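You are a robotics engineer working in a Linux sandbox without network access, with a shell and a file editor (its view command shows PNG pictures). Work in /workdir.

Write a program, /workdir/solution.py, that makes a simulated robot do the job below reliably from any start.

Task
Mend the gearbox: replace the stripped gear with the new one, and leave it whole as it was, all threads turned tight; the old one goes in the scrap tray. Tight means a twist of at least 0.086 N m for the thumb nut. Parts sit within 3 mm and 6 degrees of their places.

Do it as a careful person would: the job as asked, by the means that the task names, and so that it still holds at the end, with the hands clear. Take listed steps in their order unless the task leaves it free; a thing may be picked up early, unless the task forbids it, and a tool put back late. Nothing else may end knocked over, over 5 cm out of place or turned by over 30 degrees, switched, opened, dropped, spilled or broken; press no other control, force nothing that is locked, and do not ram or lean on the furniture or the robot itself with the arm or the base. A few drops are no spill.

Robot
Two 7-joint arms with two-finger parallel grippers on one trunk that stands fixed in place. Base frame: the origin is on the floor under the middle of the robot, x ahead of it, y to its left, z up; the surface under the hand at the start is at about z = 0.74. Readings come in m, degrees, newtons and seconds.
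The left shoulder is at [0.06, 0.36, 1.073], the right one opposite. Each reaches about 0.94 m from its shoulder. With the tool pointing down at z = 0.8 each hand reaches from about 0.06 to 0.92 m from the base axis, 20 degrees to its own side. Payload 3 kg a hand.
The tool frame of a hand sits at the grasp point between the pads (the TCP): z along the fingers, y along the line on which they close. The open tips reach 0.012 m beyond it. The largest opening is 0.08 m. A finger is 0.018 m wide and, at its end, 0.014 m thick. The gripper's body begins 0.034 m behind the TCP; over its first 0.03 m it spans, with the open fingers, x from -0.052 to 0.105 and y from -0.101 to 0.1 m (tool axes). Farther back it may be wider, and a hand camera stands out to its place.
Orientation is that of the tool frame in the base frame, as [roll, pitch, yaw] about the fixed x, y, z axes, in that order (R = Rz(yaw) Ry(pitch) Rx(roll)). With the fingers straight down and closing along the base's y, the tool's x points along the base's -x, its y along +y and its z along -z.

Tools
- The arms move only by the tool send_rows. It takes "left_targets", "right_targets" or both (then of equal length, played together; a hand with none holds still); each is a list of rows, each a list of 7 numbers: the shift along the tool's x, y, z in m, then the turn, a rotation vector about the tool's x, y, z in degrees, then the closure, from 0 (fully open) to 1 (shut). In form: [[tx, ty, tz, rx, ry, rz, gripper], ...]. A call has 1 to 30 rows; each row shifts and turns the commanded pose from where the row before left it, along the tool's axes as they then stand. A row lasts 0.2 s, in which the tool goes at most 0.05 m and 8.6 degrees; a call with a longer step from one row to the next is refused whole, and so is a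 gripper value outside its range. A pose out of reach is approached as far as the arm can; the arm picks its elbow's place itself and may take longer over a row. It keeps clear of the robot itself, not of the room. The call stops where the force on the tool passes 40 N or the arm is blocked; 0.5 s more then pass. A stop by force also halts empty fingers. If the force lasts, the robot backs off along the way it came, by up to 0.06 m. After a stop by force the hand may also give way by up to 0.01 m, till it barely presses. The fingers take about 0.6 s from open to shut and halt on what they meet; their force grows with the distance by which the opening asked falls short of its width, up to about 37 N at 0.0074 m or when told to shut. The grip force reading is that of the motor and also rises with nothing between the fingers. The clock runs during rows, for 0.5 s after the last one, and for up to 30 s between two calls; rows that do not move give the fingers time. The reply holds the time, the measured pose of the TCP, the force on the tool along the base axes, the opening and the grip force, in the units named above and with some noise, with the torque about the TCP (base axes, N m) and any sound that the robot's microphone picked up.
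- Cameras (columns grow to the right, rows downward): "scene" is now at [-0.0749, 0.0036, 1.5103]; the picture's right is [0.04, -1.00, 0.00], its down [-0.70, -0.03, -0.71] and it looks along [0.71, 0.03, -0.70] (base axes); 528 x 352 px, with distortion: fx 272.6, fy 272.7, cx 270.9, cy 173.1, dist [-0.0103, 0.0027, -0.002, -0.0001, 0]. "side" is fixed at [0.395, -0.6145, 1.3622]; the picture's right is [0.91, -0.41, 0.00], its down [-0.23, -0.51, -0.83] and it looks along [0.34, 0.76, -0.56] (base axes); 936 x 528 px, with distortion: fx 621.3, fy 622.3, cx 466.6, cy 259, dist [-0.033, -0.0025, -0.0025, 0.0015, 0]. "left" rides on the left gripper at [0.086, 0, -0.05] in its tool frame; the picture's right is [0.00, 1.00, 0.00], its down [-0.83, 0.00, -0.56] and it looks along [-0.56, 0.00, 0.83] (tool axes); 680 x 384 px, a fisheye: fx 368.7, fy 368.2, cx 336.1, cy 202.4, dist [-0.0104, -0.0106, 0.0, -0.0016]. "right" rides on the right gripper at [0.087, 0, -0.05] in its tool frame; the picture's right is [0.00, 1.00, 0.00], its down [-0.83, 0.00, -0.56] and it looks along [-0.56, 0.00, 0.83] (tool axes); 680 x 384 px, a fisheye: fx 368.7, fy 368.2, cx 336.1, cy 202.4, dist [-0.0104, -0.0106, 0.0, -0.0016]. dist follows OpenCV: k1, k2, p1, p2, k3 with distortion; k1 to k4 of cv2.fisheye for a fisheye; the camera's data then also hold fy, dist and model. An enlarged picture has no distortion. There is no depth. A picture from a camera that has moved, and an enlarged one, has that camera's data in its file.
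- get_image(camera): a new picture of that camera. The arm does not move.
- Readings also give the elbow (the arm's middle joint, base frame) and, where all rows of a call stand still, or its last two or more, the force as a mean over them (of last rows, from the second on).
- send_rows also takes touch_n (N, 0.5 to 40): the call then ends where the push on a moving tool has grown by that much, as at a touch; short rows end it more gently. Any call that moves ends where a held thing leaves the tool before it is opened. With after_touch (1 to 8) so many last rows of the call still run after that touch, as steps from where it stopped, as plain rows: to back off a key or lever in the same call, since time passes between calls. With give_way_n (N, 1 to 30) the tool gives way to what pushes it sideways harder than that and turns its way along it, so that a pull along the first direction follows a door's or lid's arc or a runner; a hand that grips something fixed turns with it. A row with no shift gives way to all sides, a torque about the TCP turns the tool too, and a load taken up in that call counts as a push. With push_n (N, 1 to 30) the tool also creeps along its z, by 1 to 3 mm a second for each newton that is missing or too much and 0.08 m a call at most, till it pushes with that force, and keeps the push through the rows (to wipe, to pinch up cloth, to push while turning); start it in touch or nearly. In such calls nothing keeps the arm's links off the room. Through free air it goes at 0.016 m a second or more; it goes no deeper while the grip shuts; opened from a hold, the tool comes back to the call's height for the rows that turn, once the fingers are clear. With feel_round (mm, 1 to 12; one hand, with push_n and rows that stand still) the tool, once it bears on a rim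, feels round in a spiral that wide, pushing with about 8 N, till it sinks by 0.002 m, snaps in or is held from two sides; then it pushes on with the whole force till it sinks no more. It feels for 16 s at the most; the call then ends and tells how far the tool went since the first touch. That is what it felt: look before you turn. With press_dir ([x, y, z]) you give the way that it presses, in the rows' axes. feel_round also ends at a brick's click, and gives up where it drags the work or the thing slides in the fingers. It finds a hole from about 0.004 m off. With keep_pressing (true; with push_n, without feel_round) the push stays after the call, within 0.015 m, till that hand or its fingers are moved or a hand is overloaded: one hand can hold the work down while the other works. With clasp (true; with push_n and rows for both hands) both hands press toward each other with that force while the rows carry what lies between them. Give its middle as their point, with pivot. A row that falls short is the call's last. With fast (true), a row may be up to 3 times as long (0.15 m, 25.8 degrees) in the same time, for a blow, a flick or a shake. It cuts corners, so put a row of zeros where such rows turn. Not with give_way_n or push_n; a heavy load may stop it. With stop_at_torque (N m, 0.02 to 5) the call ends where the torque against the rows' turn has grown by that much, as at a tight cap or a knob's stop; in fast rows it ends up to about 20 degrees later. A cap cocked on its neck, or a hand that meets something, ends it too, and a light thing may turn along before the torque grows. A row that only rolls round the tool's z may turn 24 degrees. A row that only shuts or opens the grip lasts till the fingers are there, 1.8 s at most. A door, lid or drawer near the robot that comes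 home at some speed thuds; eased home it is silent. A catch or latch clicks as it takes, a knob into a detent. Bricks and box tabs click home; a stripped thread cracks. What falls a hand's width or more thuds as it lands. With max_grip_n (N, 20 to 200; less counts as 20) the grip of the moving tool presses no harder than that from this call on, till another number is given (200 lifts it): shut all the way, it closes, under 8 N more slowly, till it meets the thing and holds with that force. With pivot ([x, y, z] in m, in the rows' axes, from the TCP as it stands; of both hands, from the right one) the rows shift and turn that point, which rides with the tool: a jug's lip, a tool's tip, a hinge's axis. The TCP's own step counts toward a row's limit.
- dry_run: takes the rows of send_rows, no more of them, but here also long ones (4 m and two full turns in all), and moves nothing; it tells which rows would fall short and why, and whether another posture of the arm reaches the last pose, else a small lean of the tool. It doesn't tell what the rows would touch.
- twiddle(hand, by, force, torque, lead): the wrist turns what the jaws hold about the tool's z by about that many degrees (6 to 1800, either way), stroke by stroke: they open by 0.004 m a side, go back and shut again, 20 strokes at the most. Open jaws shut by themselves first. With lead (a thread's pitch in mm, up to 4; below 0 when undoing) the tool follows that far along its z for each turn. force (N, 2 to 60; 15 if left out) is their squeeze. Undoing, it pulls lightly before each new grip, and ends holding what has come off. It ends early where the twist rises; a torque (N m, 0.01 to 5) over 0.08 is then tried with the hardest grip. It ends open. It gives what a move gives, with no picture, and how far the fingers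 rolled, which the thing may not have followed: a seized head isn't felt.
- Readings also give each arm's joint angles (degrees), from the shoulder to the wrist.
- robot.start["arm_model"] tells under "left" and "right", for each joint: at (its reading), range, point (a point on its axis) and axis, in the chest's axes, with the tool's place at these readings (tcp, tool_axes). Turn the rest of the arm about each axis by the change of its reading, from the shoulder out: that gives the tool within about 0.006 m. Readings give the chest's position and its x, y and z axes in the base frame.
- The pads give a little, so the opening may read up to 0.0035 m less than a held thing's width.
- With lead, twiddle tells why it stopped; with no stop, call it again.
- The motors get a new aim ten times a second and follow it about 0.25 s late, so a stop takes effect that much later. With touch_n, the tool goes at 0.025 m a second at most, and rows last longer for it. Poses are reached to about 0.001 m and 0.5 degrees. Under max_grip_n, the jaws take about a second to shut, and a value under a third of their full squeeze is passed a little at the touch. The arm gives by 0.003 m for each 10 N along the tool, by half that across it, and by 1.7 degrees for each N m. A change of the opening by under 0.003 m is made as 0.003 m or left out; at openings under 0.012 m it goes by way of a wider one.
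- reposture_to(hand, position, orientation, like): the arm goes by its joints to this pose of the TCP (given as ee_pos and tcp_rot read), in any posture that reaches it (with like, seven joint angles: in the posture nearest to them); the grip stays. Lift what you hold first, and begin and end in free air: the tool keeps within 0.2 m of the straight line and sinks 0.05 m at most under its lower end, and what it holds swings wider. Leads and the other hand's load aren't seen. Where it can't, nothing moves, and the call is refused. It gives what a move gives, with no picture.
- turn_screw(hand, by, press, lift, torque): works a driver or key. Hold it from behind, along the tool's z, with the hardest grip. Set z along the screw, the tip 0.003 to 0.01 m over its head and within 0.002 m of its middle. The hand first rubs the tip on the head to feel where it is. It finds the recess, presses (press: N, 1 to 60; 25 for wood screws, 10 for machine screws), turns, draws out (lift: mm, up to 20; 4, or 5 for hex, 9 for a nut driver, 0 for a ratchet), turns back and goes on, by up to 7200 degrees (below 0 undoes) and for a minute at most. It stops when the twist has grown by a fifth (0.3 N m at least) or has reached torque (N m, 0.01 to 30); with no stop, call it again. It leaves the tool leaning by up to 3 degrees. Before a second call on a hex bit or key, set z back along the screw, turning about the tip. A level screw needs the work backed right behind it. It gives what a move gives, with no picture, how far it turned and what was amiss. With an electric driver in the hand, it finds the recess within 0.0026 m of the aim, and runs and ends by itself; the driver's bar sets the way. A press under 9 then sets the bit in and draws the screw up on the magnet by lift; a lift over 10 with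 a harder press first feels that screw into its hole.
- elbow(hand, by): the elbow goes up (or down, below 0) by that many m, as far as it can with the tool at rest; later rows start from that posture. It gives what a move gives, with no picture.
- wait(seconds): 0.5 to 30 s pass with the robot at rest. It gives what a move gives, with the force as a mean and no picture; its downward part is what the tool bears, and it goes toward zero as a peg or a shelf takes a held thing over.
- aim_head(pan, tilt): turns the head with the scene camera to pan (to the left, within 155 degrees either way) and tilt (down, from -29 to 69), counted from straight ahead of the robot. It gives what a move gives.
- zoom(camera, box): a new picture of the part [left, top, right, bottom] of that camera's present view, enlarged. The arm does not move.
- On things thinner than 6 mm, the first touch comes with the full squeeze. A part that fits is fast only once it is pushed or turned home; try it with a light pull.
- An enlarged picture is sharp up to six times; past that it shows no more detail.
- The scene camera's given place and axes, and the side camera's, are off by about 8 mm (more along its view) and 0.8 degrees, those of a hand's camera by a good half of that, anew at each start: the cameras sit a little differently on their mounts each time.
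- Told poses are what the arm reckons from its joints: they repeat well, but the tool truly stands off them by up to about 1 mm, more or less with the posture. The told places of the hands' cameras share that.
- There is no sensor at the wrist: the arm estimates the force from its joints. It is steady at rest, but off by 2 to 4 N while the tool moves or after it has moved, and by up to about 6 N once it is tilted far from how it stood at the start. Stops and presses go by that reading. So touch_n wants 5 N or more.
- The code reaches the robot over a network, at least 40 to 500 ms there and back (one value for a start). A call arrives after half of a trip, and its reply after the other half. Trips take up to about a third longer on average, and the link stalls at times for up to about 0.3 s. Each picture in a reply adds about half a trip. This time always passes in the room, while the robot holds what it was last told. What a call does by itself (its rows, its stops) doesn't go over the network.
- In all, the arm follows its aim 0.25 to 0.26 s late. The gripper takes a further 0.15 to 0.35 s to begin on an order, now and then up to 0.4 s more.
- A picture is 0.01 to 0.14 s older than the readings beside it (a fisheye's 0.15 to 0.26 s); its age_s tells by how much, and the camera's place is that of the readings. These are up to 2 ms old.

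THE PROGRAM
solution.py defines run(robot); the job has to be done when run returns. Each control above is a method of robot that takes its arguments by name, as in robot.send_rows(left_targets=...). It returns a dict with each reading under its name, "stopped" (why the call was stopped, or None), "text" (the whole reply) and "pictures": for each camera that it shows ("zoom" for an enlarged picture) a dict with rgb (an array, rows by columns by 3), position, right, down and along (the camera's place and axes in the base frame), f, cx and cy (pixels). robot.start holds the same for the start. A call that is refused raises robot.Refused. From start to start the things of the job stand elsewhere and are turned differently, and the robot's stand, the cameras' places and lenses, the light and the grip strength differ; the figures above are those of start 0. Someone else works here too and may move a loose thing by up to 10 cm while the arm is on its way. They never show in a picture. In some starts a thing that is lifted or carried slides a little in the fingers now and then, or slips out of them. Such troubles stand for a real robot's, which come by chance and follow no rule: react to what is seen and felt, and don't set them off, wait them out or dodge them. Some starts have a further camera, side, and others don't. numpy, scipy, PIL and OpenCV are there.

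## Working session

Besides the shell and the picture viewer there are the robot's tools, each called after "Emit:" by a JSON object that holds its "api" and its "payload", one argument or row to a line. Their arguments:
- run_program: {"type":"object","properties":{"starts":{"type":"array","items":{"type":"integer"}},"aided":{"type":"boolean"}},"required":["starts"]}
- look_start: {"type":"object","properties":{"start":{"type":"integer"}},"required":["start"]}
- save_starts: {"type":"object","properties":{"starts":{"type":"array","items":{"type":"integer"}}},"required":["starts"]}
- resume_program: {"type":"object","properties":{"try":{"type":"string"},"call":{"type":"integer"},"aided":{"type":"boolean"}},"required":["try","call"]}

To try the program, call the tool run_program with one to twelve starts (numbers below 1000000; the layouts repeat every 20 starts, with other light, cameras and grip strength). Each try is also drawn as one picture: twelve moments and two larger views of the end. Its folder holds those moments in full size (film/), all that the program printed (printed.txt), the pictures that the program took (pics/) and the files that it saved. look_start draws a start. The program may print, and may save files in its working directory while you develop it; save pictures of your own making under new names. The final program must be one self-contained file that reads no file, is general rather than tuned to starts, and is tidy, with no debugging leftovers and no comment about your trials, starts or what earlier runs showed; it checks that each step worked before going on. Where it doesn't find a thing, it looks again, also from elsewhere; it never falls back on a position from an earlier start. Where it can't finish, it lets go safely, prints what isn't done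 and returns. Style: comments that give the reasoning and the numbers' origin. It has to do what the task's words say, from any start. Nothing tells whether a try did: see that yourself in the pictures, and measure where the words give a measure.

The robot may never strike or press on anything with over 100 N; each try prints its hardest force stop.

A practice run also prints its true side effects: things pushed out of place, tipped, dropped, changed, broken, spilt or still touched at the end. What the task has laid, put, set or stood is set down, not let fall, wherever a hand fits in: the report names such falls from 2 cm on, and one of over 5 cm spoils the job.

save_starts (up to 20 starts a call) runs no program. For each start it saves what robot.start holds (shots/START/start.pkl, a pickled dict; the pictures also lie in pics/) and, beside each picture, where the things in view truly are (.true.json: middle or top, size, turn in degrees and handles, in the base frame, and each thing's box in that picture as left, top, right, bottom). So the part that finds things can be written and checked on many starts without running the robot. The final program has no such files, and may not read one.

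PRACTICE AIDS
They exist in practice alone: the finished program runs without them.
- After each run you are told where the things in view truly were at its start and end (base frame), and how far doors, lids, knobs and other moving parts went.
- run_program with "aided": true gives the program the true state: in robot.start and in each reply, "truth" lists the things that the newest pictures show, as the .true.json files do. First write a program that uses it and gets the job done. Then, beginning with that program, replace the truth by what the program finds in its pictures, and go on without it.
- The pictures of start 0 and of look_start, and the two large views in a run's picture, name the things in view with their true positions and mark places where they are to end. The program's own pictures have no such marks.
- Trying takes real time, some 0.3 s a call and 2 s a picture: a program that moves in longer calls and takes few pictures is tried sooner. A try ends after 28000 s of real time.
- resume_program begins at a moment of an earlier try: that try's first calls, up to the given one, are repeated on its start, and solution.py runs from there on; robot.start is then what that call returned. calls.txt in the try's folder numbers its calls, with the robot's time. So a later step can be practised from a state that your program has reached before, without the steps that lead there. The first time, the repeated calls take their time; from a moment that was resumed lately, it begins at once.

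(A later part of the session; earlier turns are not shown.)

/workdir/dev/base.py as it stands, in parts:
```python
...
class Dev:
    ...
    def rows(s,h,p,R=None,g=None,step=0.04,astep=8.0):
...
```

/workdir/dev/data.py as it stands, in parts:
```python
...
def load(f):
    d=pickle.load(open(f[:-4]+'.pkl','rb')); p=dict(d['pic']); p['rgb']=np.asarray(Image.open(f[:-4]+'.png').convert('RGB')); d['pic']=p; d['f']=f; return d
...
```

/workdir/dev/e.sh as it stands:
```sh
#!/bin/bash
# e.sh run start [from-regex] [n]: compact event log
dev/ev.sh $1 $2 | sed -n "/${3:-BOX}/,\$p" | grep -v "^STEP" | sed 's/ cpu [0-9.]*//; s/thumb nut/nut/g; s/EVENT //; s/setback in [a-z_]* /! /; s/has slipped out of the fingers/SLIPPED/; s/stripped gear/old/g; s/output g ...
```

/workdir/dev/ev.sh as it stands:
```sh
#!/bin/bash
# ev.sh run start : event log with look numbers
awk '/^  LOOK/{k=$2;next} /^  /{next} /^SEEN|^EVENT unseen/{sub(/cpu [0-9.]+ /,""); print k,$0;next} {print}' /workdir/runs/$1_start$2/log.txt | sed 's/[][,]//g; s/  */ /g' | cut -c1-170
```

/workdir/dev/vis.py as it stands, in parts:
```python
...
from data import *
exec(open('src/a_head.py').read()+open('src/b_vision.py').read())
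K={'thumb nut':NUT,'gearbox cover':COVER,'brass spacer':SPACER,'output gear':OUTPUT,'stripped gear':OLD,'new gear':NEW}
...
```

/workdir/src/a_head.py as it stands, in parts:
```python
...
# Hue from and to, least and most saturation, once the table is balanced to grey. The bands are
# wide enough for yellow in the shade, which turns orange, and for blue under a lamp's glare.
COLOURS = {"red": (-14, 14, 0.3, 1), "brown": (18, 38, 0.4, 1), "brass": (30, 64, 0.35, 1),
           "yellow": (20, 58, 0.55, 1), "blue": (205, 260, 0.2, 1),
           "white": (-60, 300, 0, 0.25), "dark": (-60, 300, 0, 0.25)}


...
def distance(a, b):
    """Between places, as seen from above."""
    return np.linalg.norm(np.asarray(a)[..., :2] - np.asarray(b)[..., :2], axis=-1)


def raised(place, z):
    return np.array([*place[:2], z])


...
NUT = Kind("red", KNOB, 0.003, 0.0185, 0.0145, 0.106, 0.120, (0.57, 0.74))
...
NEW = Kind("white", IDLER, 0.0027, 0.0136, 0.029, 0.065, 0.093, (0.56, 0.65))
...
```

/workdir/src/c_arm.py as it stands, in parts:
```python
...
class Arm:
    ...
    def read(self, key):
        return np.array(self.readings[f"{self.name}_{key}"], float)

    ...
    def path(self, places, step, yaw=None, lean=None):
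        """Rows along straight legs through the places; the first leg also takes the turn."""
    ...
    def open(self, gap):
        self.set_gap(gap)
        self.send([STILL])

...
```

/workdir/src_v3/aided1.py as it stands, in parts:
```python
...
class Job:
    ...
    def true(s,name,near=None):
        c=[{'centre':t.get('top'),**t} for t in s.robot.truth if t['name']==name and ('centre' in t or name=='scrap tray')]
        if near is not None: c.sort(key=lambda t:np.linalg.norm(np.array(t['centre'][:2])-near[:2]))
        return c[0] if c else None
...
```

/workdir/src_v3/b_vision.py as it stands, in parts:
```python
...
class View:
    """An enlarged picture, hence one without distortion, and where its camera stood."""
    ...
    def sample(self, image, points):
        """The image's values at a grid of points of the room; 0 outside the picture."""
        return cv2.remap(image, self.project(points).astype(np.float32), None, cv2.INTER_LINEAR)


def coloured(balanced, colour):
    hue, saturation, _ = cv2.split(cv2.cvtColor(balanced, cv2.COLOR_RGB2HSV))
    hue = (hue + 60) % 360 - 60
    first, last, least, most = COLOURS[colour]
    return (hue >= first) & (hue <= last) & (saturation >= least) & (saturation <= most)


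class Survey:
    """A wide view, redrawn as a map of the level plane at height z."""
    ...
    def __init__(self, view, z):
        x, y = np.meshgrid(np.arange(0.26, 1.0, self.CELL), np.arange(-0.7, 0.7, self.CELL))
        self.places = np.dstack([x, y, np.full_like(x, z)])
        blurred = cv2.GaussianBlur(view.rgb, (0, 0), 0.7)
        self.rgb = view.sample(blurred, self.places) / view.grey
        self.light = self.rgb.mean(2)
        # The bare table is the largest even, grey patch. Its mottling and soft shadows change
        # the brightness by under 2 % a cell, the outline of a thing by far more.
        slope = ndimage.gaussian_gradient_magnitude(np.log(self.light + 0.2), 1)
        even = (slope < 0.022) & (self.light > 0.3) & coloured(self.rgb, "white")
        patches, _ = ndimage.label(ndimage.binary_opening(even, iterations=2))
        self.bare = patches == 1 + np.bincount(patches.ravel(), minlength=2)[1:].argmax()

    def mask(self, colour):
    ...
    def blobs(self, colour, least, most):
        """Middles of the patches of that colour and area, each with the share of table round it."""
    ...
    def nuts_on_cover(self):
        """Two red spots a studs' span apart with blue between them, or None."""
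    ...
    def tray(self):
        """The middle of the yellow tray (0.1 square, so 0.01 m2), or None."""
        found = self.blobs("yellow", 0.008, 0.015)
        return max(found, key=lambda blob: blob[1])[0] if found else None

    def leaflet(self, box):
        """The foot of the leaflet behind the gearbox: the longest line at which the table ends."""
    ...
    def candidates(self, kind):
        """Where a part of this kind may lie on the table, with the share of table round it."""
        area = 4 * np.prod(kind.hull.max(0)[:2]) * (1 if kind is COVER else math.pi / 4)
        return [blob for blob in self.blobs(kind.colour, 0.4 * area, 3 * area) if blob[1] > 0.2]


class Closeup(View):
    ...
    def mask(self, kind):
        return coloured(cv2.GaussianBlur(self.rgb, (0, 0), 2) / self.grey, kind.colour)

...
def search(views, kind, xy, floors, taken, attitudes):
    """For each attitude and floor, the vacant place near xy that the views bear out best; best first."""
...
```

```bash
cd /workdir && ls runs/027_start106/pics | grep -v json | head -12; ls runs/027_start106/pics | wc -l; cat dev/data.py | head -40; dev/e.sh 027 85 "slip output" 40
```

```text
000_left.png
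000_right.png
000_scene.png
000_side.png
005_zoom.png
009_zoom.png
011_zoom.png
018_zoom.png
020_zoom.png
024_zoom.png
026_zoom.png
036_zoom.png
290
import glob,pickle,numpy as np
from PIL import Image
def load(f):
    d=pickle.load(open(f[:-4]+'.pkl','rb')); p=dict(d['pic']); p['rgb']=np.asarray(Image.open(f[:-4]+'.png').convert('RGB')); d['pic']=p; d['f']=f; return d
def files(pat): return sorted(glob.glob('/workdir/runs/'+pat))
def true(d,name,near=None):
    c=[{'centre':t.get('top'),**t} for t in d['truth'] if t['name']==name]
    c=[t for t in c if t['centre'] is not None]
    if near is not None: c.sort(key=lambda t:np.linalg.norm(np.array(t['centre'][:2])-np.array(near)[:2]))
    return c[0] if c else None
STRESS slip out in d 0.000
! the out SLIPPED
k026 unseen out left at 591 23 0.825 T 0.451 -0.037 0.748 y-102 t0
k027 unseen out left at 592 83 0.825 
k029 unseen out left at 441 -83 0.74 T 0.451 -0.037 0.748 y-102 t0
k031 unseen out left at 636 65 0.74 
k032 unseen out left at 532 77 0.74 T 0.451 -0.037 0.748 y-102 t0
k033 unseen out right at 447 -35 0.74 T 0.451 -0.037 0.748 y-102 t0
k034 unseen out right at 667 108 0.74 
k035 unseen out right at 665 -191 0.74 
k036 unseen out right at 561 -113 0.74 
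k037 unseen out right at 542 53 0.74 
k038 unseen out right at 541 -37 0.74 T 0.451 -0.037 0.748 y-102 t0
k039 unseen out right at 641 -37 0.74 
k040 unseen out right at 542 143 0.74 
k041 unseen out right at 642 143 0.74 
k042 unseen out right at 591 23 0.825 
k043 unseen out right at 592 83 0.825 
k045 unseen out right at 641 69 0.74 
k047 unseen out right at 579 58 0.749 
k047 unseen out right at 633 49 0.74 
k048 unseen out right at 437 -96 0.74 T 0.451 -0.037 0.748 y-102 t0
k049 unseen out right at 278 362 0.74 
k051 unseen out right at 529 21 0.74 T 0.451 -0.037 0.748 y-102 t0
k052 unseen out right at 448 -35 0.74 T 0.451 -0.037 0.748 y-102 t0
k053 unseen out right at 667 109 0.74 
k054 unseen out right at 542 53 0.74 T 0.451 -0.037 0.748 y-102 t0
k055 unseen out right at 541 -37 0.74 T 0.451 -0.037 0.748 y-102 t0
k056 unseen out right at 641 -37 0.74 
k057 unseen out right at 542 143 0.74 
k058 unseen out right at 642 143 0.74 
```

```bash
cd /workdir && cat dev/t15.py; python - <<'EOF'
from PIL import Image
ims=[Image.open('runs/027_start85/k033_%d.png'%i).convert('RGB').resize((380,380)) for i in (0,1)]+[Image.open('runs/027_start106/pics/005_zoom.png').convert('RGB')]
print(ims[2].size)
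ims[2]=ims[2].resize((568,380))
W=Image.new('RGB',(760+568,380))
for i,x in zip(ims,(0,380,760)): W.paste(i,(x,0))
W.save('m.png')
EOF
```

```text
# replays Job.recognise on logged looks, other parts taken from the truth
exec(open('dev/lk.py').read().split("if __name__")[0]); exec(open('src/c_arm.py').read()+open('src/d_job.py').read()); from index import *
from multiprocessing import Pool
import types
def replay(it):
    spec,name,seen,xy,floor=it; vs,p=looks(spec); name=NAMES.get(name,name); t=truth(p,name); k=K[name]
    j=Job.__new__(Job); j.table=p['table']; j.box=True; j.arm=types.SimpleNamespace(camera_error=np.zeros(3))
    part=Part(name,k,Pose(np.array([*xy,floor]),turned(90)))
    lost=t if t and not (k is NUT and spec in WRONG) else None
    j.parts=[part]+[Part(q['name'],K[q['name']],Pose(np.array(q['centre']),turned(q['yaw']))) for q in p['truth'] if 'centre' in q and q['name'] in K and q is not lost and q['tilt']==0]
    t0=time.time(); q=j.recognise(vs,part,np.array(xy),floor); dt=time.time()-t0
    there=lost and distance(t['centre'],xy)<.05
    err=q and t and math.dist(q.middle,t['centre'])
    ok=(q and lost and err<.0035 and (abs(q.tilt-t['tilt'])<12 or k is SPACER)) or (not q and not there)
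    return ok,'%s %s fl %.3f %s %.0fs %s'%(spec,name,floor,fmt(q),dt,'TRUE %s y%.0f t%s'%(t['centre'],t['yaw'],t['tilt']) if t else '-'),name,q.score if q and ok else None
WRONG=['019_start25:%d'%k for k in range(25,60)]+['019_start29:%d'%k for k in range(28,60)]
if __name__=='__main__':
    its=[it for pat in sys.argv[1].split(',') for it in inspections(pat) if int(it[0].split(':')[1])>3 and (len(sys.argv)<3 or it[0].split(':')[1] in sys.argv[2:])]
    sc={}
    with Pool(2) as P:
        for ok,txt,name,s in P.imap(replay,its):
            if not ok or len(sys.argv)>2: print('OK ' if ok else 'BAD',txt.replace('[','').replace(']','').replace(',',''),flush=True)
            if s: sc.setdefault(name,[]).append(s)
    print(len(its),{n:(len(v),np.percentile(v,[0,10,50]).round(2).tolist()) for n,v in sc.items()})
(528, 354)
```

View /workdir/m.png

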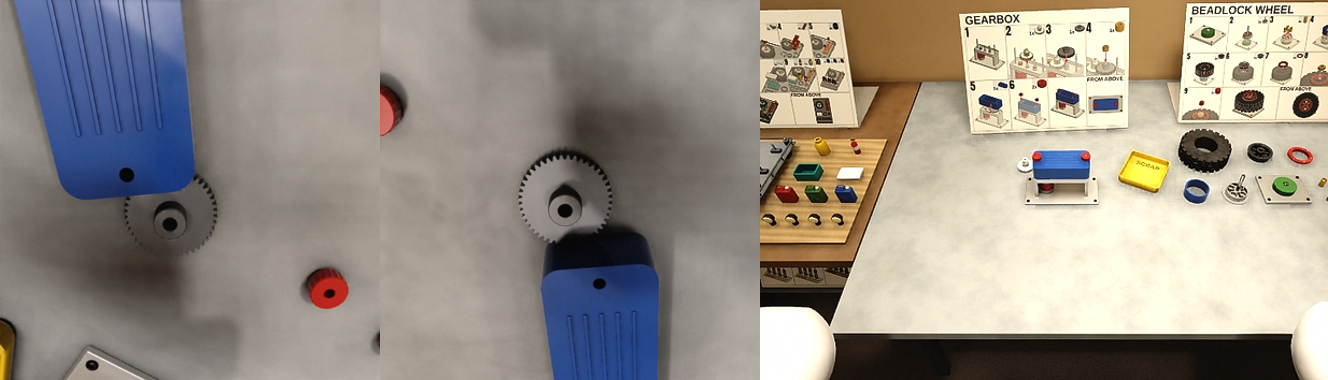

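```bash
cd /workdir && ls shots | wc -l; ls shots | sort -n | tr '\n' ' '; echo; cat runs/027_start106/pics/005_zoom.json | cut -c1-700; ls shots/5 shots/5/pics; cat > dev/heads.py <<'EOF'
# first head zoom of every run, with truth from the log or the run's files
import sys,json,glob,re,os; sys.path.insert(0,'/workdir/dev')
from PIL import Image
exec(''.join(open('/workdir/src/%s.py'%n).read() for n in('a_head','b_vision')))
def pic(f):
    j=json.load(open(f[:-4]+'.json')); j['rgb']=np.asarray(Image.open(f).convert('RGB')); return j
def heads():
    out={}
    for f in sorted(glob.glob('/workdir/runs/*/pics/005_zoom.png')):
        out[int(re.search(r'start(\d+)',f).group(1))]=f
    return out
EOF
python - <<'EOF'
exec(open('/workdir/dev/heads.py').read())
H=heads(); print(len(H), sorted(H))
p=pic(H[106]); print({k:v for k,v in p.items() if k!='rgb'})
EOF
```

```text
20
0 1 2 3 4 5 6 7 8 9 10 11 12 13 14 15 16 17 18 19 
{"position": [-0.0782, 0.0001, 1.505], "right": [0.0012, -1.0, 0.0], "down": [-0.7433, -0.0009, -0.6689], "along": [0.6689, 0.0008, -0.7433], "f": 403.2, "cx": 277.3, "cy": 170.5, "age_s": 0.035}
shots/5:
pics
start.pkl

shots/5/pics:
000_left.json
000_left.png
000_left.true.json
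000_right.json
000_right.png
000_right.true.json
000_scene.json
000_scene.png
000_scene.true.json
000_side.json
000_side.png
000_side.true.json
73 [0, 1, 4, 5, 6, 7, 8, 10, 12, 14, 15, 16, 17, 19, 20, 22, 23, 24, 25, 26, 29, 31, 33, 35, 38, 39, 41, 45, 47, 48, 49, 50, 52, 53, 54, 56, 57, 58, 60, 62, 63, 64, 66, 67, 70, 71, 72, 75, 77, 79, 80, 81, 82, 83, 84, 85, 86, 87, 88, 89, 90, 91, 92, 93, 94, 95, 96, 97, 98, 99, 104, 105, 106]
{'position': [-0.0782, 0.0001, 1.505], 'right': [0.0012, -1.0, 0.0], 'down': [-0.7433, -0.0009, -0.6689], 'along': [0.6689, 0.0008, -0.7433], 'f': 403.2, 'cx': 277.3, 'cy': 170.5, 'age_s': 0.035}
```

```bash
cd /workdir && cat shots/5/pics/000_scene.true.json | cut -c1-900; cat >> dev/heads.py <<'EOF'
def layout(n):
    T={}
    for f in glob.glob('/workdir/shots/%d/pics/*.true.json'%(n%20)):
        j=json.load(open(f))
        for t in (j if isinstance(j,list) else j['things']): T.setdefault(t['name'],{}).update(t)
    return T
EOF
python - <<'EOF'
exec(open('/workdir/dev/heads.py').read())
H=heads(); rows=[]
for n,f in sorted(H.items()):
    T=layout(n); t=T['scrap tray']; c=np.array(t.get('top') or t['centre'])
    v=View(pic(f),np.zeros(3)); s=Survey(v,.755)
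    m=distance(s.places,c)<.035
    hsv=cv2.cvtColor(s.rgb,cv2.COLOR_RGB2HSV)[m]; raw=np.median(s.rgb[m]*v.grey,0)
    tr=s.tray(); ar=(s.mask('yellow')&(distance(s.places,c)<.09)).sum()*4e-6
    rows.append((np.percentile(hsv[:,0],90),'%3d hue %s sat %s raw %s grey %s area %.4f %s'%(n,np.percentile(hsv[:,0],[10,50,90]).round(),np.percentile(hsv[:,1],[10,50]).round(2),raw.round(),v.grey.round(),ar,'none' if tr is None else round(distance(tr,c),3))))
rows.sort()
for r in rows[:5]+rows[-12:]: print(r[1])
EOF
```

```text
{"time_s": 0.0, "things": [{"name": "new gear", "centre": [0.666, 0.059, 0.754], "size": [0.037, 0.037, 0.028], "yaw": 112.0, "tilt": 0, "foot_top_z": [0.74, 0.768]}, {"name": "gearbox cover", "centre": [0.592, 0.054, 0.829], "size": [0.124, 0.056, 0.034], "yaw": -90.0, "tilt": 0, "foot_top_z": [0.812, 0.846], "box": [254, 153, 284, 169]}, {"name": "thumb nut", "centre": [0.592, 0.107, 0.852], "size": [0.018, 0.018, 0.012], "yaw": -90.0, "tilt": 0, "foot_top_z": [0.846, 0.858]}, {"name": "thumb nut", "centre": [0.592, 0.001, 0.852], "size": [0.018, 0.018, 0.012], "yaw": -90.0, "tilt": 0, "foot_top_z": [0.846, 0.858]}, {"name": "scrap tray", "top": [0.621, -0.103, 0.744], "size": [0.09, 0.09], "yaw": 19.0}, {"name": "inner ring", "centre": [0.58, -0.256, 0.753], "size": [0.053, 0.053, 0.026], "yaw": -90.0, "tilt": 0, "foot_top_z": [0.74, 0.766], "box": [333, 172, 346, 185]}, {"name": "scr
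 24 hue [46. 47. 47.] sat [0.86 0.88] raw [222. 172.  25.] grey [155. 149. 142.] area 0.0113 0.009
 71 hue [45. 47. 47.] sat [0.84 0.88] raw [214. 174.  25.] grey [163. 164. 158.] area 0.0117 0.01
 87 hue [43. 47. 48.] sat [0.79 0.87] raw [207. 166.  26.] grey [167. 165. 156.] area 0.0113 0.02
 72 hue [44. 47. 48.] sat [0.81 0.86] raw [208. 160.  25.] grey [161. 151. 144.] area 0.0114 0.013
  6 hue [43. 46. 48.] sat [0.78 0.87] raw [173. 139.  23.] grey [138. 137. 133.] area 0.0108 0.016
 67 hue [43. 48. 55.] sat [0.8  0.87] raw [253. 198.  28.] grey [218. 205. 184.] area 0.0111 0.021
  5 hue [49. 54. 55.] sat [0.76 0.8 ] raw [254. 218.  44.] grey [203. 191. 176.] area 0.0113 0.021
 99 hue [45. 49. 55.] sat [0.75 0.79] raw [253. 201.  47.] grey [210. 196. 184.] area 0.0110 0.025
 41 hue [46. 52. 55.] sat [0.69 0.72] raw [253. 217.  66.] grey [200. 193. 191.] area 0.0111 0.012
 89 hue [51. 54. 56.] sat [0.77 0.81] raw [255. 226.  44.] grey [197. 190. 175.] area 0.0123 0.016
 80 hue [46. 52. 56.] sat [0.72 0.77] raw [254. 219.  51.] grey [196. 190. 175.] area 0.0112 0.013
 62 hue [45. 52. 59.] sat [0.62 0.67] raw [241. 215.  77.] grey [205. 203. 198.] area 0.0092 0.024
 49 hue [51. 58. 61.] sat [0.65 0.68] raw [254. 224.  66.] grey [209. 189. 172.] area 0.0091 0.008
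 63 hue [52. 59. 62.] sat [0.56 0.59] raw [230. 212.  77.] grey [198. 184. 162.] area 0.0082 0.012
 88 hue [54. 61. 64.] sat [0.48 0.52] raw [238. 230. 101.] grey [204. 194. 179.] area 0.0072 0.002
 90 hue [46. 61. 64.] sat [0.61 0.72] raw [253. 236.  65.] grey [230. 219. 201.] area 0.0048 0.027
106 hue [55. 63. 65.] sat [0.57 0.64] raw [254. 249.  80.] grey [244. 233. 208.] area 0.0052 none
```

Emit:
{"api": "save_starts", "payload": {
  "starts": [1000,1001,1002,1003,1004,1005,1006,1007,1008,1009,1010,1011,1012,1013,1014,1015,1016,1017,1018,1019]
}}

```text
shots/1000: start.pkl, pics/000_scene.true.json, pics/000_right.true.json, pics/000_left.true.json, pics/000_side.true.json
shots/1001: start.pkl, pics/000_scene.true.json, pics/000_right.true.json, pics/000_left.true.json, pics/000_side.true.json
shots/1002: start.pkl, pics/000_scene.true.json, pics/000_right.true.json, pics/000_left.true.json, pics/000_side.true.json
shots/1003: start.pkl, pics/000_scene.true.json, pics/000_right.true.json, pics/000_left.true.json, pics/000_side.true.json
shots/1004: start.pkl, pics/000_scene.true.json, pics/000_right.true.json, pics/000_left.true.json, pics/000_side.true.json
shots/1005: start.pkl, pics/000_scene.true.json, pics/000_right.true.json, pics/000_left.true.json, pics/000_side.true.json
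shots/1006: start.pkl, pics/000_scene.true.json, pics/000_right.true.json, pics/000_left.true.json, pics/000_side.true.json
shots/1007: start.pkl, pics/000_scene.true.json, pics/000_right.true.json, pics/000_left.true.json, pics/000_side.true.json
shots/1008: start.pkl, pics/000_scene.true.json, pics/000_right.true.json, pics/000_left.true.json, pics/000_side.true.json
shots/1009: start.pkl, pics/000_scene.true.json, pics/000_right.true.json, pics/000_left.true.json, pics/000_side.true.json
shots/1010: start.pkl, pics/000_scene.true.json, pics/000_right.true.json, pics/000_left.true.json, pics/000_side.true.json
shots/1011: start.pkl, pics/000_scene.true.json, pics/000_right.true.json, pics/000_left.true.json, pics/000_side.true.json
shots/1012: start.pkl, pics/000_scene.true.json, pics/000_right.true.json, pics/000_left.true.json, pics/000_side.true.json
shots/1013: start.pkl, pics/000_scene.true.json, pics/000_right.true.json, pics/000_left.true.json, pics/000_side.true.json
shots/1014: start.pkl, pics/000_scene.true.json, pics/000_right.true.json, pics/000_left.true.json, pics/000_side.true.json
shots/1015: start.pkl, pics/000_scene.true.json, pics/000_right.true.json, pics/000_left.true.json, pics/000_side.true.json
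shots/1016: start.pkl, pics/000_scene.true.json, pics/000_right.true.json, pics/000_left.true.json, pics/000_side.true.json
shots/1017: start.pkl, pics/000_scene.true.json, pics/000_right.true.json, pics/000_left.true.json, pics/000_side.true.json
shots/1018: start.pkl, pics/000_scene.true.json, pics/000_right.true.json, pics/000_left.true.json, pics/000_side.true.json
shots/1019: start.pkl, pics/000_scene.true.json, pics/000_right.true.json, pics/000_left.true.json, pics/000_side.true.json
```

Emit:
{"api": "save_starts", "payload": {
  "starts": [1020,1021,1022,1023,1024,1025,1026,1027,1028,1029,1030,1031,1032,1033,1034,1035,1036,1037,1038,1039]
}}

```text
shots/1020: start.pkl, pics/000_scene.true.json, pics/000_right.true.json, pics/000_left.true.json, pics/000_side.true.json
shots/1021: start.pkl, pics/000_scene.true.json, pics/000_right.true.json, pics/000_left.true.json, pics/000_side.true.json
shots/1022: start.pkl, pics/000_scene.true.json, pics/000_right.true.json, pics/000_left.true.json, pics/000_side.true.json
shots/1023: start.pkl, pics/000_scene.true.json, pics/000_right.true.json, pics/000_left.true.json, pics/000_side.true.json
shots/1024: start.pkl, pics/000_scene.true.json, pics/000_right.true.json, pics/000_left.true.json, pics/000_side.true.json
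shots/1025: start.pkl, pics/000_scene.true.json, pics/000_right.true.json, pics/000_left.true.json, pics/000_side.true.json
shots/1026: start.pkl, pics/000_scene.true.json, pics/000_right.true.json, pics/000_left.true.json, pics/000_side.true.json
shots/1027: start.pkl, pics/000_scene.true.json, pics/000_right.true.json, pics/000_left.true.json, pics/000_side.true.json
shots/1028: start.pkl, pics/000_scene.true.json, pics/000_right.true.json, pics/000_left.true.json, pics/000_side.true.json
shots/1029: start.pkl, pics/000_scene.true.json, pics/000_right.true.json, pics/000_left.true.json, pics/000_side.true.json
shots/1030: start.pkl, pics/000_scene.true.json, pics/000_right.true.json, pics/000_left.true.json, pics/000_side.true.json
shots/1031: start.pkl, pics/000_scene.true.json, pics/000_right.true.json, pics/000_left.true.json, pics/000_side.true.json
shots/1032: start.pkl, pics/000_scene.true.json, pics/000_right.true.json, pics/000_left.true.json, pics/000_side.true.json
shots/1033: start.pkl, pics/000_scene.true.json, pics/000_right.true.json, pics/000_left.true.json, pics/000_side.true.json
shots/1034: start.pkl, pics/000_scene.true.json, pics/000_right.true.json, pics/000_left.true.json, pics/000_side.true.json
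shots/1035: start.pkl, pics/000_scene.true.json, pics/000_right.true.json, pics/000_left.true.json, pics/000_side.true.json
shots/1036: start.pkl, pics/000_scene.true.json, pics/000_right.true.json, pics/000_left.true.json, pics/000_side.true.json
shots/1037: start.pkl, pics/000_scene.true.json, pics/000_right.true.json, pics/000_left.true.json, pics/000_side.true.json
shots/1038: start.pkl, pics/000_scene.true.json, pics/000_right.true.json, pics/000_left.true.json, pics/000_side.true.json
shots/1039: start.pkl, pics/000_scene.true.json, pics/000_right.true.json, pics/000_left.true.json, pics/000_side.true.json
```

Emit:
{"api": "save_starts", "payload": {
  "starts": [1040,1041,1042,1043,1044,1045,1046,1047,1048,1049,1050,1051,1052,1053,1054,1055,1056,1057,1058,1059]
}}

```text
shots/1040: start.pkl, pics/000_scene.true.json, pics/000_right.true.json, pics/000_left.true.json, pics/000_side.true.json
shots/1041: start.pkl, pics/000_scene.true.json, pics/000_right.true.json, pics/000_left.true.json, pics/000_side.true.json
shots/1042: start.pkl, pics/000_scene.true.json, pics/000_right.true.json, pics/000_left.true.json, pics/000_side.true.json
shots/1043: start.pkl, pics/000_scene.true.json, pics/000_right.true.json, pics/000_left.true.json, pics/000_side.true.json
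shots/1044: start.pkl, pics/000_scene.true.json, pics/000_right.true.json, pics/000_left.true.json, pics/000_side.true.json
shots/1045: start.pkl, pics/000_scene.true.json, pics/000_right.true.json, pics/000_left.true.json, pics/000_side.true.json
shots/1046: start.pkl, pics/000_scene.true.json, pics/000_right.true.json, pics/000_left.true.json, pics/000_side.true.json
shots/1047: start.pkl, pics/000_scene.true.json, pics/000_right.true.json, pics/000_left.true.json, pics/000_side.true.json
shots/1048: start.pkl, pics/000_scene.true.json, pics/000_right.true.json, pics/000_left.true.json, pics/000_side.true.json
shots/1049: start.pkl, pics/000_scene.true.json, pics/000_right.true.json, pics/000_left.true.json, pics/000_side.true.json
shots/1050: start.pkl, pics/000_scene.true.json, pics/000_right.true.json, pics/000_left.true.json, pics/000_side.true.json
shots/1051: start.pkl, pics/000_scene.true.json, pics/000_right.true.json, pics/000_left.true.json, pics/000_side.true.json
shots/1052: start.pkl, pics/000_scene.true.json, pics/000_right.true.json, pics/000_left.true.json, pics/000_side.true.json
shots/1053: start.pkl, pics/000_scene.true.json, pics/000_right.true.json, pics/000_left.true.json, pics/000_side.true.json
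shots/1054: start.pkl, pics/000_scene.true.json, pics/000_right.true.json, pics/000_left.true.json, pics/000_side.true.json
shots/1055: start.pkl, pics/000_scene.true.json, pics/000_right.true.json, pics/000_left.true.json, pics/000_side.true.json
shots/1056: start.pkl, pics/000_scene.true.json, pics/000_right.true.json, pics/000_left.true.json, pics/000_side.true.json
shots/1057: start.pkl, pics/000_scene.true.json, pics/000_right.true.json, pics/000_left.true.json, pics/000_side.true.json
shots/1058: start.pkl, pics/000_scene.true.json, pics/000_right.true.json, pics/000_left.true.json, pics/000_side.true.json
shots/1059: start.pkl, pics/000_scene.true.json, pics/000_right.true.json, pics/000_left.true.json, pics/000_side.true.json
```

Emit:
{"api": "save_starts", "payload": {
  "starts": [1060,1061,1062,1063,1064,1065,1066,1067,1068,1069,1070,1071,1072,1073,1074,1075,1076,1077,1078,1079]
}}

```text
shots/1060: start.pkl, pics/000_scene.true.json, pics/000_right.true.json, pics/000_left.true.json, pics/000_side.true.json
shots/1061: start.pkl, pics/000_scene.true.json, pics/000_right.true.json, pics/000_left.true.json, pics/000_side.true.json
shots/1062: start.pkl, pics/000_scene.true.json, pics/000_right.true.json, pics/000_left.true.json, pics/000_side.true.json
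shots/1063: start.pkl, pics/000_scene.true.json, pics/000_right.true.json, pics/000_left.true.json, pics/000_side.true.json
shots/1064: start.pkl, pics/000_scene.true.json, pics/000_right.true.json, pics/000_left.true.json, pics/000_side.true.json
shots/1065: start.pkl, pics/000_scene.true.json, pics/000_right.true.json, pics/000_left.true.json, pics/000_side.true.json
shots/1066: start.pkl, pics/000_scene.true.json, pics/000_right.true.json, pics/000_left.true.json, pics/000_side.true.json
shots/1067: start.pkl, pics/000_scene.true.json, pics/000_right.true.json, pics/000_left.true.json, pics/000_side.true.json
shots/1068: start.pkl, pics/000_scene.true.json, pics/000_right.true.json, pics/000_left.true.json, pics/000_side.true.json
shots/1069: start.pkl, pics/000_scene.true.json, pics/000_right.true.json, pics/000_left.true.json, pics/000_side.true.json
shots/1070: start.pkl, pics/000_scene.true.json, pics/000_right.true.json, pics/000_left.true.json, pics/000_side.true.json
shots/1071: start.pkl, pics/000_scene.true.json, pics/000_right.true.json, pics/000_left.true.json, pics/000_side.true.json
shots/1072: start.pkl, pics/000_scene.true.json, pics/000_right.true.json, pics/000_left.true.json, pics/000_side.true.json
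shots/1073: start.pkl, pics/000_scene.true.json, pics/000_right.true.json, pics/000_left.true.json, pics/000_side.true.json
shots/1074: start.pkl, pics/000_scene.true.json, pics/000_right.true.json, pics/000_left.true.json, pics/000_side.true.json
shots/1075: start.pkl, pics/000_scene.true.json, pics/000_right.true.json, pics/000_left.true.json, pics/000_side.true.json
shots/1076: start.pkl, pics/000_scene.true.json, pics/000_right.true.json, pics/000_left.true.json, pics/000_side.true.json
shots/1077: start.pkl, pics/000_scene.true.json, pics/000_right.true.json, pics/000_left.true.json, pics/000_side.true.json
shots/1078: start.pkl, pics/000_scene.true.json, pics/000_right.true.json, pics/000_left.true.json, pics/000_side.true.json
shots/1079: start.pkl, pics/000_scene.true.json, pics/000_right.true.json, pics/000_left.true.json, pics/000_side.true.json
```

Emit:
{"api": "save_starts", "payload": {
  "starts": [1080,1081,1082,1083,1084,1085,1086,1087,1088,1089,1090,1091,1092,1093,1094,1095,1096,1097,1098,1099]
}}

```text
shots/1080: start.pkl, pics/000_scene.true.json, pics/000_right.true.json, pics/000_left.true.json, pics/000_side.true.json
shots/1081: start.pkl, pics/000_scene.true.json, pics/000_right.true.json, pics/000_left.true.json, pics/000_side.true.json
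shots/1082: start.pkl, pics/000_scene.true.json, pics/000_right.true.json, pics/000_left.true.json, pics/000_side.true.json
shots/1083: start.pkl, pics/000_scene.true.json, pics/000_right.true.json, pics/000_left.true.json, pics/000_side.true.json
shots/1084: start.pkl, pics/000_scene.true.json, pics/000_right.true.json, pics/000_left.true.json, pics/000_side.true.json
shots/1085: start.pkl, pics/000_scene.true.json, pics/000_right.true.json, pics/000_left.true.json, pics/000_side.true.json
shots/1086: start.pkl, pics/000_scene.true.json, pics/000_right.true.json, pics/000_left.true.json, pics/000_side.true.json
shots/1087: start.pkl, pics/000_scene.true.json, pics/000_right.true.json, pics/000_left.true.json, pics/000_side.true.json
shots/1088: start.pkl, pics/000_scene.true.json, pics/000_right.true.json, pics/000_left.true.json, pics/000_side.true.json
shots/1089: start.pkl, pics/000_scene.true.json, pics/000_right.true.json, pics/000_left.true.json, pics/000_side.true.json
shots/1090: start.pkl, pics/000_scene.true.json, pics/000_right.true.json, pics/000_left.true.json, pics/000_side.true.json
shots/1091: start.pkl, pics/000_scene.true.json, pics/000_right.true.json, pics/000_left.true.json, pics/000_side.true.json
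shots/1092: start.pkl, pics/000_scene.true.json, pics/000_right.true.json, pics/000_left.true.json, pics/000_side.true.json
shots/1093: start.pkl, pics/000_scene.true.json, pics/000_right.true.json, pics/000_left.true.json, pics/000_side.true.json
shots/1094: start.pkl, pics/000_scene.true.json, pics/000_right.true.json, pics/000_left.true.json, pics/000_side.true.json
shots/1095: start.pkl, pics/000_scene.true.json, pics/000_right.true.json, pics/000_left.true.json, pics/000_side.true.json
shots/1096: start.pkl, pics/000_scene.true.json, pics/000_right.true.json, pics/000_left.true.json, pics/000_side.true.json
shots/1097: start.pkl, pics/000_scene.true.json, pics/000_right.true.json, pics/000_left.true.json, pics/000_side.true.json
shots/1098: start.pkl, pics/000_scene.true.json, pics/000_right.true.json, pics/000_left.true.json, pics/000_side.true.json
shots/1099: start.pkl, pics/000_scene.true.json, pics/000_right.true.json, pics/000_left.true.json, pics/000_side.true.json
```

```bash
cd /workdir && cat > dev/light.py <<'EOF'
exec(open('/workdir/dev/heads.py').read())
import pickle
rows=[]
for d in glob.glob('/workdir/shots/*'):
    n=int(os.path.basename(d)); S=pickle.load(open(d+'/start.pkl','rb')); r=[n]
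    for c in('scene','left','right'):
        p=S['pictures'][c]; v=View(p,np.zeros(3))
        P=np.dstack(np.meshgrid(np.arange(.45,.7,.005),np.arange(-.25,.3,.005))+[np.full((110,50),.74)]) if isinstance(np.meshgrid([0],[0]),list) else np.dstack([*np.meshgrid(np.arange(.45,.7,.005),np.arange(-.25,.3,.005)),np.full((110,50),.74)])
        px=v.sample(v.rgb,P).reshape(-1,3); px=px[px.sum(1)>0]
        g=cv2.cvtColor(v.rgb,cv2.COLOR_RGB2GRAY); noise=np.median(np.abs(g-cv2.medianBlur(g,3)))*1.48; 
        r+=[*np.median(px,0).round(),round(float(np.mean(np.abs(g-cv2.medianBlur(g,3)))),2)]
    rows.append(r)
A=np.array(rows); np.save('/tmp/light.npy',A)
np.set_printoptions(suppress=True,linewidth=150)
print(np.percentile(A[:,1:],[0,5,50,95,100],axis=0).round(1))
for c,name in((1,'scene'),(5,'left'),(9,'right')):
    o=np.argsort(A[:,c:c+3].sum(1)); print(name,'dark',A[o[:4],0],'bright',A[o[-4:],0]); cast=A[:,c]/A[:,c+2]; o=np.argsort(cast); print('  cast',cast[o[[0,-1]]].round(2),A[o[:2],0],A[o[-2:],0],'noisy',A[np.argsort(A[:,c+3])[-3:],0])
EOF
python dev/light.py
```

```text
[[122.  116.  102.    1.  114.  106.   96.    0.6 114.  109.   97.    0.5]
 [131.8 125.8 119.    1.  128.  123.  115.    0.7 127.  116.  106.9   0.7]
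 [157.5 150.  138.5   1.6 162.5 154.  147.    1.1 157.5 149.  141.    1. ]
 [195.3 193.1 178.    2.3 199.1 190.2 181.    1.7 196.1 191.1 177.3   1.8]
 [244.  235.  225.    2.5 246.  244.  233.    2.2 234.  231.  211.    2.1]]
scene dark [1094. 1039. 1052.    6.] bright [1091. 1000. 1089. 1049.]
  cast [0.99 1.35] [1031. 1021.] [1090. 1017.] noisy [  14. 1034. 1097.]
left dark [1032. 1071. 1048. 1039.] bright [1049. 1091. 1018. 1050.]
  cast [0.88 1.35] [1035. 1043.] [1060. 1010.] noisy [  15. 1043. 1082.]
right dark [1065. 1085. 1036. 1039.] bright [  11. 1038. 1089. 1091.]
  cast [0.96 1.35] [1012. 1035.] [1000. 1017.] noisy [1063.    8.    5.]
```

```bash
cd /workdir && sed -i 's/"yellow": (20, 58, 0.55, 1)/"yellow": (20, 75, 0.35, 1)/' src/a_head.py && cat > dev/t20.py <<'EOF'
# head pipeline under changed exposure
exec(open('/workdir/dev/heads.py').read())
from multiprocessing import Pool
def augment(rgb,level,cast,noise,rng,grey):
    g=level/grey.max()*np.array([1,cast**-.4,1/cast])*grey.max()/grey
    return np.clip(rgb*g+rng.normal(0,noise,rgb.shape),0,255).astype(np.uint8)
def one(a):
    n,f,level,cast=a; rng=np.random.default_rng(n); p=pic(f); T=layout(n); c=np.array(T['gearbox cover']['centre'])
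    v=View(p,np.zeros(3)); s=Survey(v,.74); grey=np.median(s.rgb[s.bare]*v.grey,0)
    if level:
        if level<grey.max() and grey.max()>205: return None
        p['rgb']=augment(p['rgb'],level,cast,2,rng,grey)
    v=View(p,np.zeros(3)); bad=[]
    seen=Survey(v,.74+NUT.seat+.009).nuts_on_cover()
    if not seen or distance(np.mean(seen,0),c)>.04: return n,level,cast,['nuts']
    v.eye[:2]+=(c-np.mean(seen,0))[:2]; s=Survey(v,.748)
    t=T['scrap tray']; tr=s.tray()
    if tr is None or distance(tr,t['top'])>.015: bad.append('tray')
    if n%20 not in(4,5,6,13):
        cand=s.candidates(NEW)
        if not any(distance(x,T['new gear']['centre'])<.02 for x,_ in cand): bad.append('new')
    L=s.leaflet(raised(c,.74)); 
    fr=(s.places[...,0]>.35)&(s.places[...,0]<c[0]-.08)&(np.abs(s.places[...,1]-c[1])<.25)
    if s.bare[fr].mean()<.7: bad.append('bare%.2f'%s.bare[fr].mean())
    return n,level,cast,bad,(distance(L.middle,c),L.heading)
if __name__=='__main__':
    H=heads(); conds=[(0,1),(110,1),(110,1.35),(200,.9),(235,1.1),(250,1.1),(250,1.3),(265,1.15)]
    with Pool(2) as P: R=[r for r in P.map(one,[(n,f,*c) for c in conds for n,f in sorted(H.items())]) if r]
    base={r[0]:r[4] for r in R if r[1]==0 and len(r)>4}
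    for c in conds:
        rs=[r for r in R if r[1:3]==c]; out={}
        for r in rs:
            for b in r[3]: out.setdefault(b[:4],[]).append(r[0])
            if len(r)>4 and (abs(r[4][0]-base[r[0]][0])>.012 or abs(r[4][1]-base[r[0]][1])>6): out.setdefault('leaf',[]).append((r[0],round(r[4][0]-base[r[0]][0],3)))
        print(c,len(rs),{k:(len(v),v[:9]) for k,v in out.items()})
EOF
time python dev/t20.py
```

```text
(0, 1) 73 {}
(110, 1) 71 {}
(110, 1.35) 71 {}
(200, 0.9) 71 {'new': (2, [67, 87])}
(235, 1.1) 73 {'new': (24, [7, 8, 10, 12, 16, 29, 31, 47, 48])}
(250, 1.1) 73 {'new': (37, [1, 7, 8, 10, 12, 14, 16, 19, 20])}
(250, 1.3) 73 {'new': (9, [7, 12, 29, 47, 52, 67, 87, 90, 91])}
(265, 1.15) 73 {'new': (49, [0, 1, 7, 8, 10, 12, 14, 16, 17]), 'leaf': (1, [(63, np.float64(0.066))])}
real	2m26.057s
user	4m31.735s
sys	0m11.036s
```

```bash
cd /workdir && python - <<'EOF'
exec(open('/workdir/dev/t20.py').read().split("if __name__")[0])
H=heads(); ims=[]
for n,level in((8,250),(10,265),(16,265),(87,250)):
    p=pic(H[n]); v=View(p,np.zeros(3)); s=Survey(v,.74); grey=np.median(s.rgb[s.bare]*v.grey,0)
    p['rgb']=augment(p['rgb'],level,1.1,2,np.random.default_rng(0),grey); v=View(p,np.zeros(3)); s=Survey(v,.748)
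    a=np.clip(s.rgb*v.grey,0,255).astype(np.uint8); b=a.copy(); b[s.bare]=(0,120,0); b[s.mask('white')]=(255,0,255)
    ims.append(np.vstack([np.rot90(x[200:520,20:270],1)[:,::-1] for x in(a,b)]))
Image.fromarray(np.hstack(ims)).save('m.png')
EOF
```

```text
(no output)
```

View /workdir/m.png

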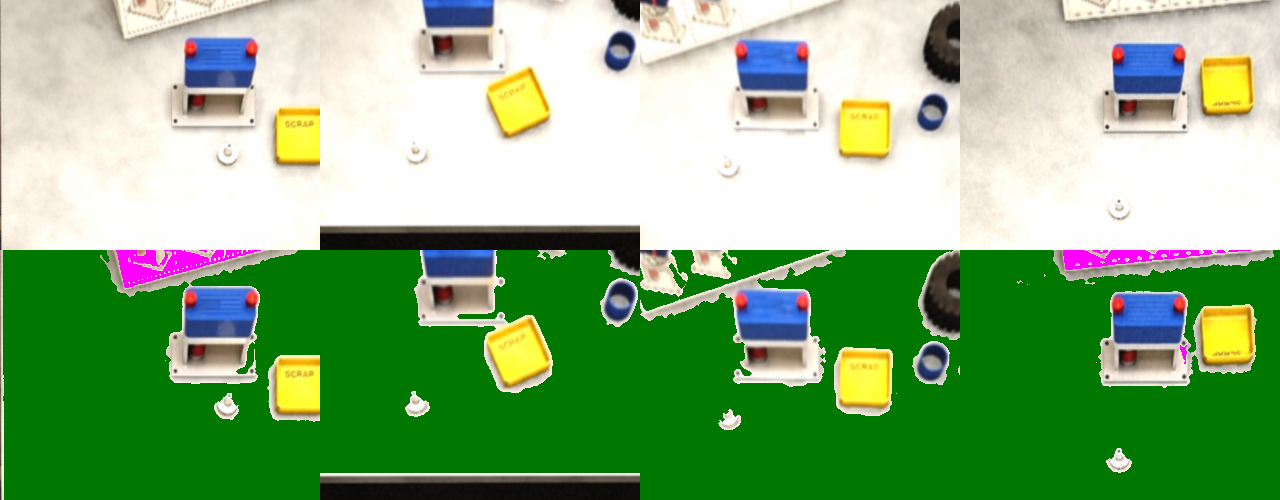

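```bash
cd /workdir && python - <<'EOF'
def sub(path, a, b):
    s=open(path).read(); assert s.count(a)==1,(path,a,s.count(a)); open(path,'w').write(s.replace(a,b))
A='src/a_head.py'; B='src/b_vision.py'
sub(A,'''# wide enough for yellow in the shade, which turns orange, and for blue under a lamp's glare.
COLOURS = {"red": (-14, 14, 0.3, 1), "brown": (18, 38, 0.4, 1), "brass": (30, 64, 0.35, 1),
           "yellow": (20, 75, 0.35, 1), "blue": (205, 260, 0.2, 1),
           "white": (-60, 300, 0, 0.25), "dark": (-60, 300, 0, 0.25)}
''','''# wide: yellow turns orange in the shade and greenish when overexposed, and glare pales any colour.
COLOURS = {"red": (-14, 14, 0.3, 1), "brown": (18, 38, 0.4, 1), "brass": (30, 64, 0.35, 1),
           "yellow": (20, 75, 0.35, 1), "blue": (205, 260, 0.2, 1),
           **dict.fromkeys(("grey", "white", "dark"), (-60, 300, 0, 0.25))}
''')
sub(B,'''coloured(self.rgb, "white")
''','''coloured(self.rgb, "grey")
''')
sub(B,'''        return [blob for blob in self.blobs(kind.colour, 0.4 * area, 3 * area) if blob[1] > 0.2]
''','''        found = self.blobs(kind.colour, 0.4 * area, 3 * area)
        if kind.colour in ("white", "dark"):    # in bright light, only its outline sets it off
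            found += [(middle, clear - 0.3) for middle, clear in self.blobs("grey", 0.4 * area, 3 * area)
                      if all(distance(middle, other) > 0.02 for other, _ in found)]
        return [blob for blob in found if blob[1] > 0.2]
''')
EOF
sed -i "s/^        if not any(distance(x,T\['new gear'\]\['centre'\])<.02 for x,_ in cand): bad.append('new')/        if not any(distance(x,T['new gear']['centre'])<.02 for x,_ in cand): bad.append('new')\n        if sum(distance(x,c)<.35 and distance(x,c)>.075 for x,_ in cand)>3: bad.append('many')/" dev/t20.py; time python dev/t20.py
```

```text
(0, 1) 73 {}
(110, 1) 71 {}
(110, 1.35) 71 {}
(200, 0.9) 71 {}
(235, 1.1) 73 {}
(250, 1.1) 73 {}
(250, 1.3) 73 {}
(265, 1.15) 73 {'leaf': (1, [(63, np.float64(0.066))])}
real	2m18.250s
user	4m20.934s
sys	0m7.965s
```

```bash
cd /workdir && cat dev/lk.py dev/index.py | cut -c1-260
```

```text
# usage: lk.py half size cols run_start:kNNN[:name] ...  -> crops round the true part (or target) in both views
exec(open('dev/vis.py').read())
import re,functools,os
CAL=pickle.load(open('dev/cal.pkl','rb')) if os.path.exists('dev/cal.pkl') else {}
@functools.lru_cache(None)
def _arms(d):
    out={}; a=None
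    for l in open('runs/%s/log.txt'%(d if 'start' in d else '017_start'+d)):
        if ' zoom ' in l: a=l.split()[2]
        if l.startswith('  LOOK'): out[int(l.split()[1][1:])]=a
    return out
def arm_of(d,k): return _arms(d)[k]
def looks(spec):
    d,k=spec.split(':')[:2]; base='runs/%s/k%03d'%(d if 'start' in d else '017_start'+d,int(k)); p=pickle.load(open(base+'.pkl','rb')); vs=[]
    for i in (0,1):
        pic=dict(p['pics'][i]); pic['rgb']=np.asarray(Image.open(base+'_%d.png'%i).convert('RGB')); pic['position']=p['eyes'][i]
        vs.append(Closeup(pic,p['axes'][i],CAL.get((d,arm_of(d,int(k))),np.zeros(3))))
    return vs,p
def truth(p,name):
    T=[t for t in p['truth'] if name in t['name'] and 'centre' in t and 'leaflet' not in t['name']]; T.sort(key=lambda t:distance(t['centre'],p['target'])); return T[0] if T else None
def crop(v,c,half,size,label=''):
    im=(255*(v.rgb/255)**0.7).astype(np.uint8); q=v.project(np.array(c)); h=v.focal*half/np.linalg.norm(v.eye-c); s=size/(2*h)
    im=cv2.warpAffine(im,np.float32([[s,0,size/2-s*q[0]],[0,s,size/2-s*q[1]]]),(size,size),flags=cv2.INTER_CUBIC); cv2.putText(im,label,(3,14),0,.45,(0,255,255)); return im
if __name__=='__main__' and len(sys.argv)>4:
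    half,size,cols=float(sys.argv[1]),int(sys.argv[2]),int(sys.argv[3]); out=[]
    for spec in sys.argv[4:]:
        vs,p=looks(spec); t=truth(p,spec.split(':')[2]) if spec.count(':')>1 else None
        out+=[crop(v,t['centre'] if t else p['target'],half,size,spec+(' t%s'%t['tilt'] if t else '')) for v in vs]
    sheet(out,cols)
# builds a list of all logged inspections: (spec, part name, seen?, xy, floor)
import glob,re
def inspections(pat):
    out=[]
    for f in sorted(glob.glob('/workdir/runs/%s/log.txt'%pat)):
        k=None; done=set()
        for l in open(f):
            if l.startswith('  LOOK'): k=int(l.split()[1][1:])
            m=re.match(r'(SEEN|EVENT unseen) (.*?) (left|right) at \[\s*(\S+)\s+(\S+)\s*\] (\S+)',l)
            if m and k not in done:
                done.add(k); out.append(('%s:%d'%(f.split('/')[-2],k),m.group(2),m.group(1)=='SEEN',[float(m.group(4))/1000,float(m.group(5))/1000],float(m.group(6))))
    return out
NAMES={'cover':'gearbox cover','spacer':'brass spacer'}
```

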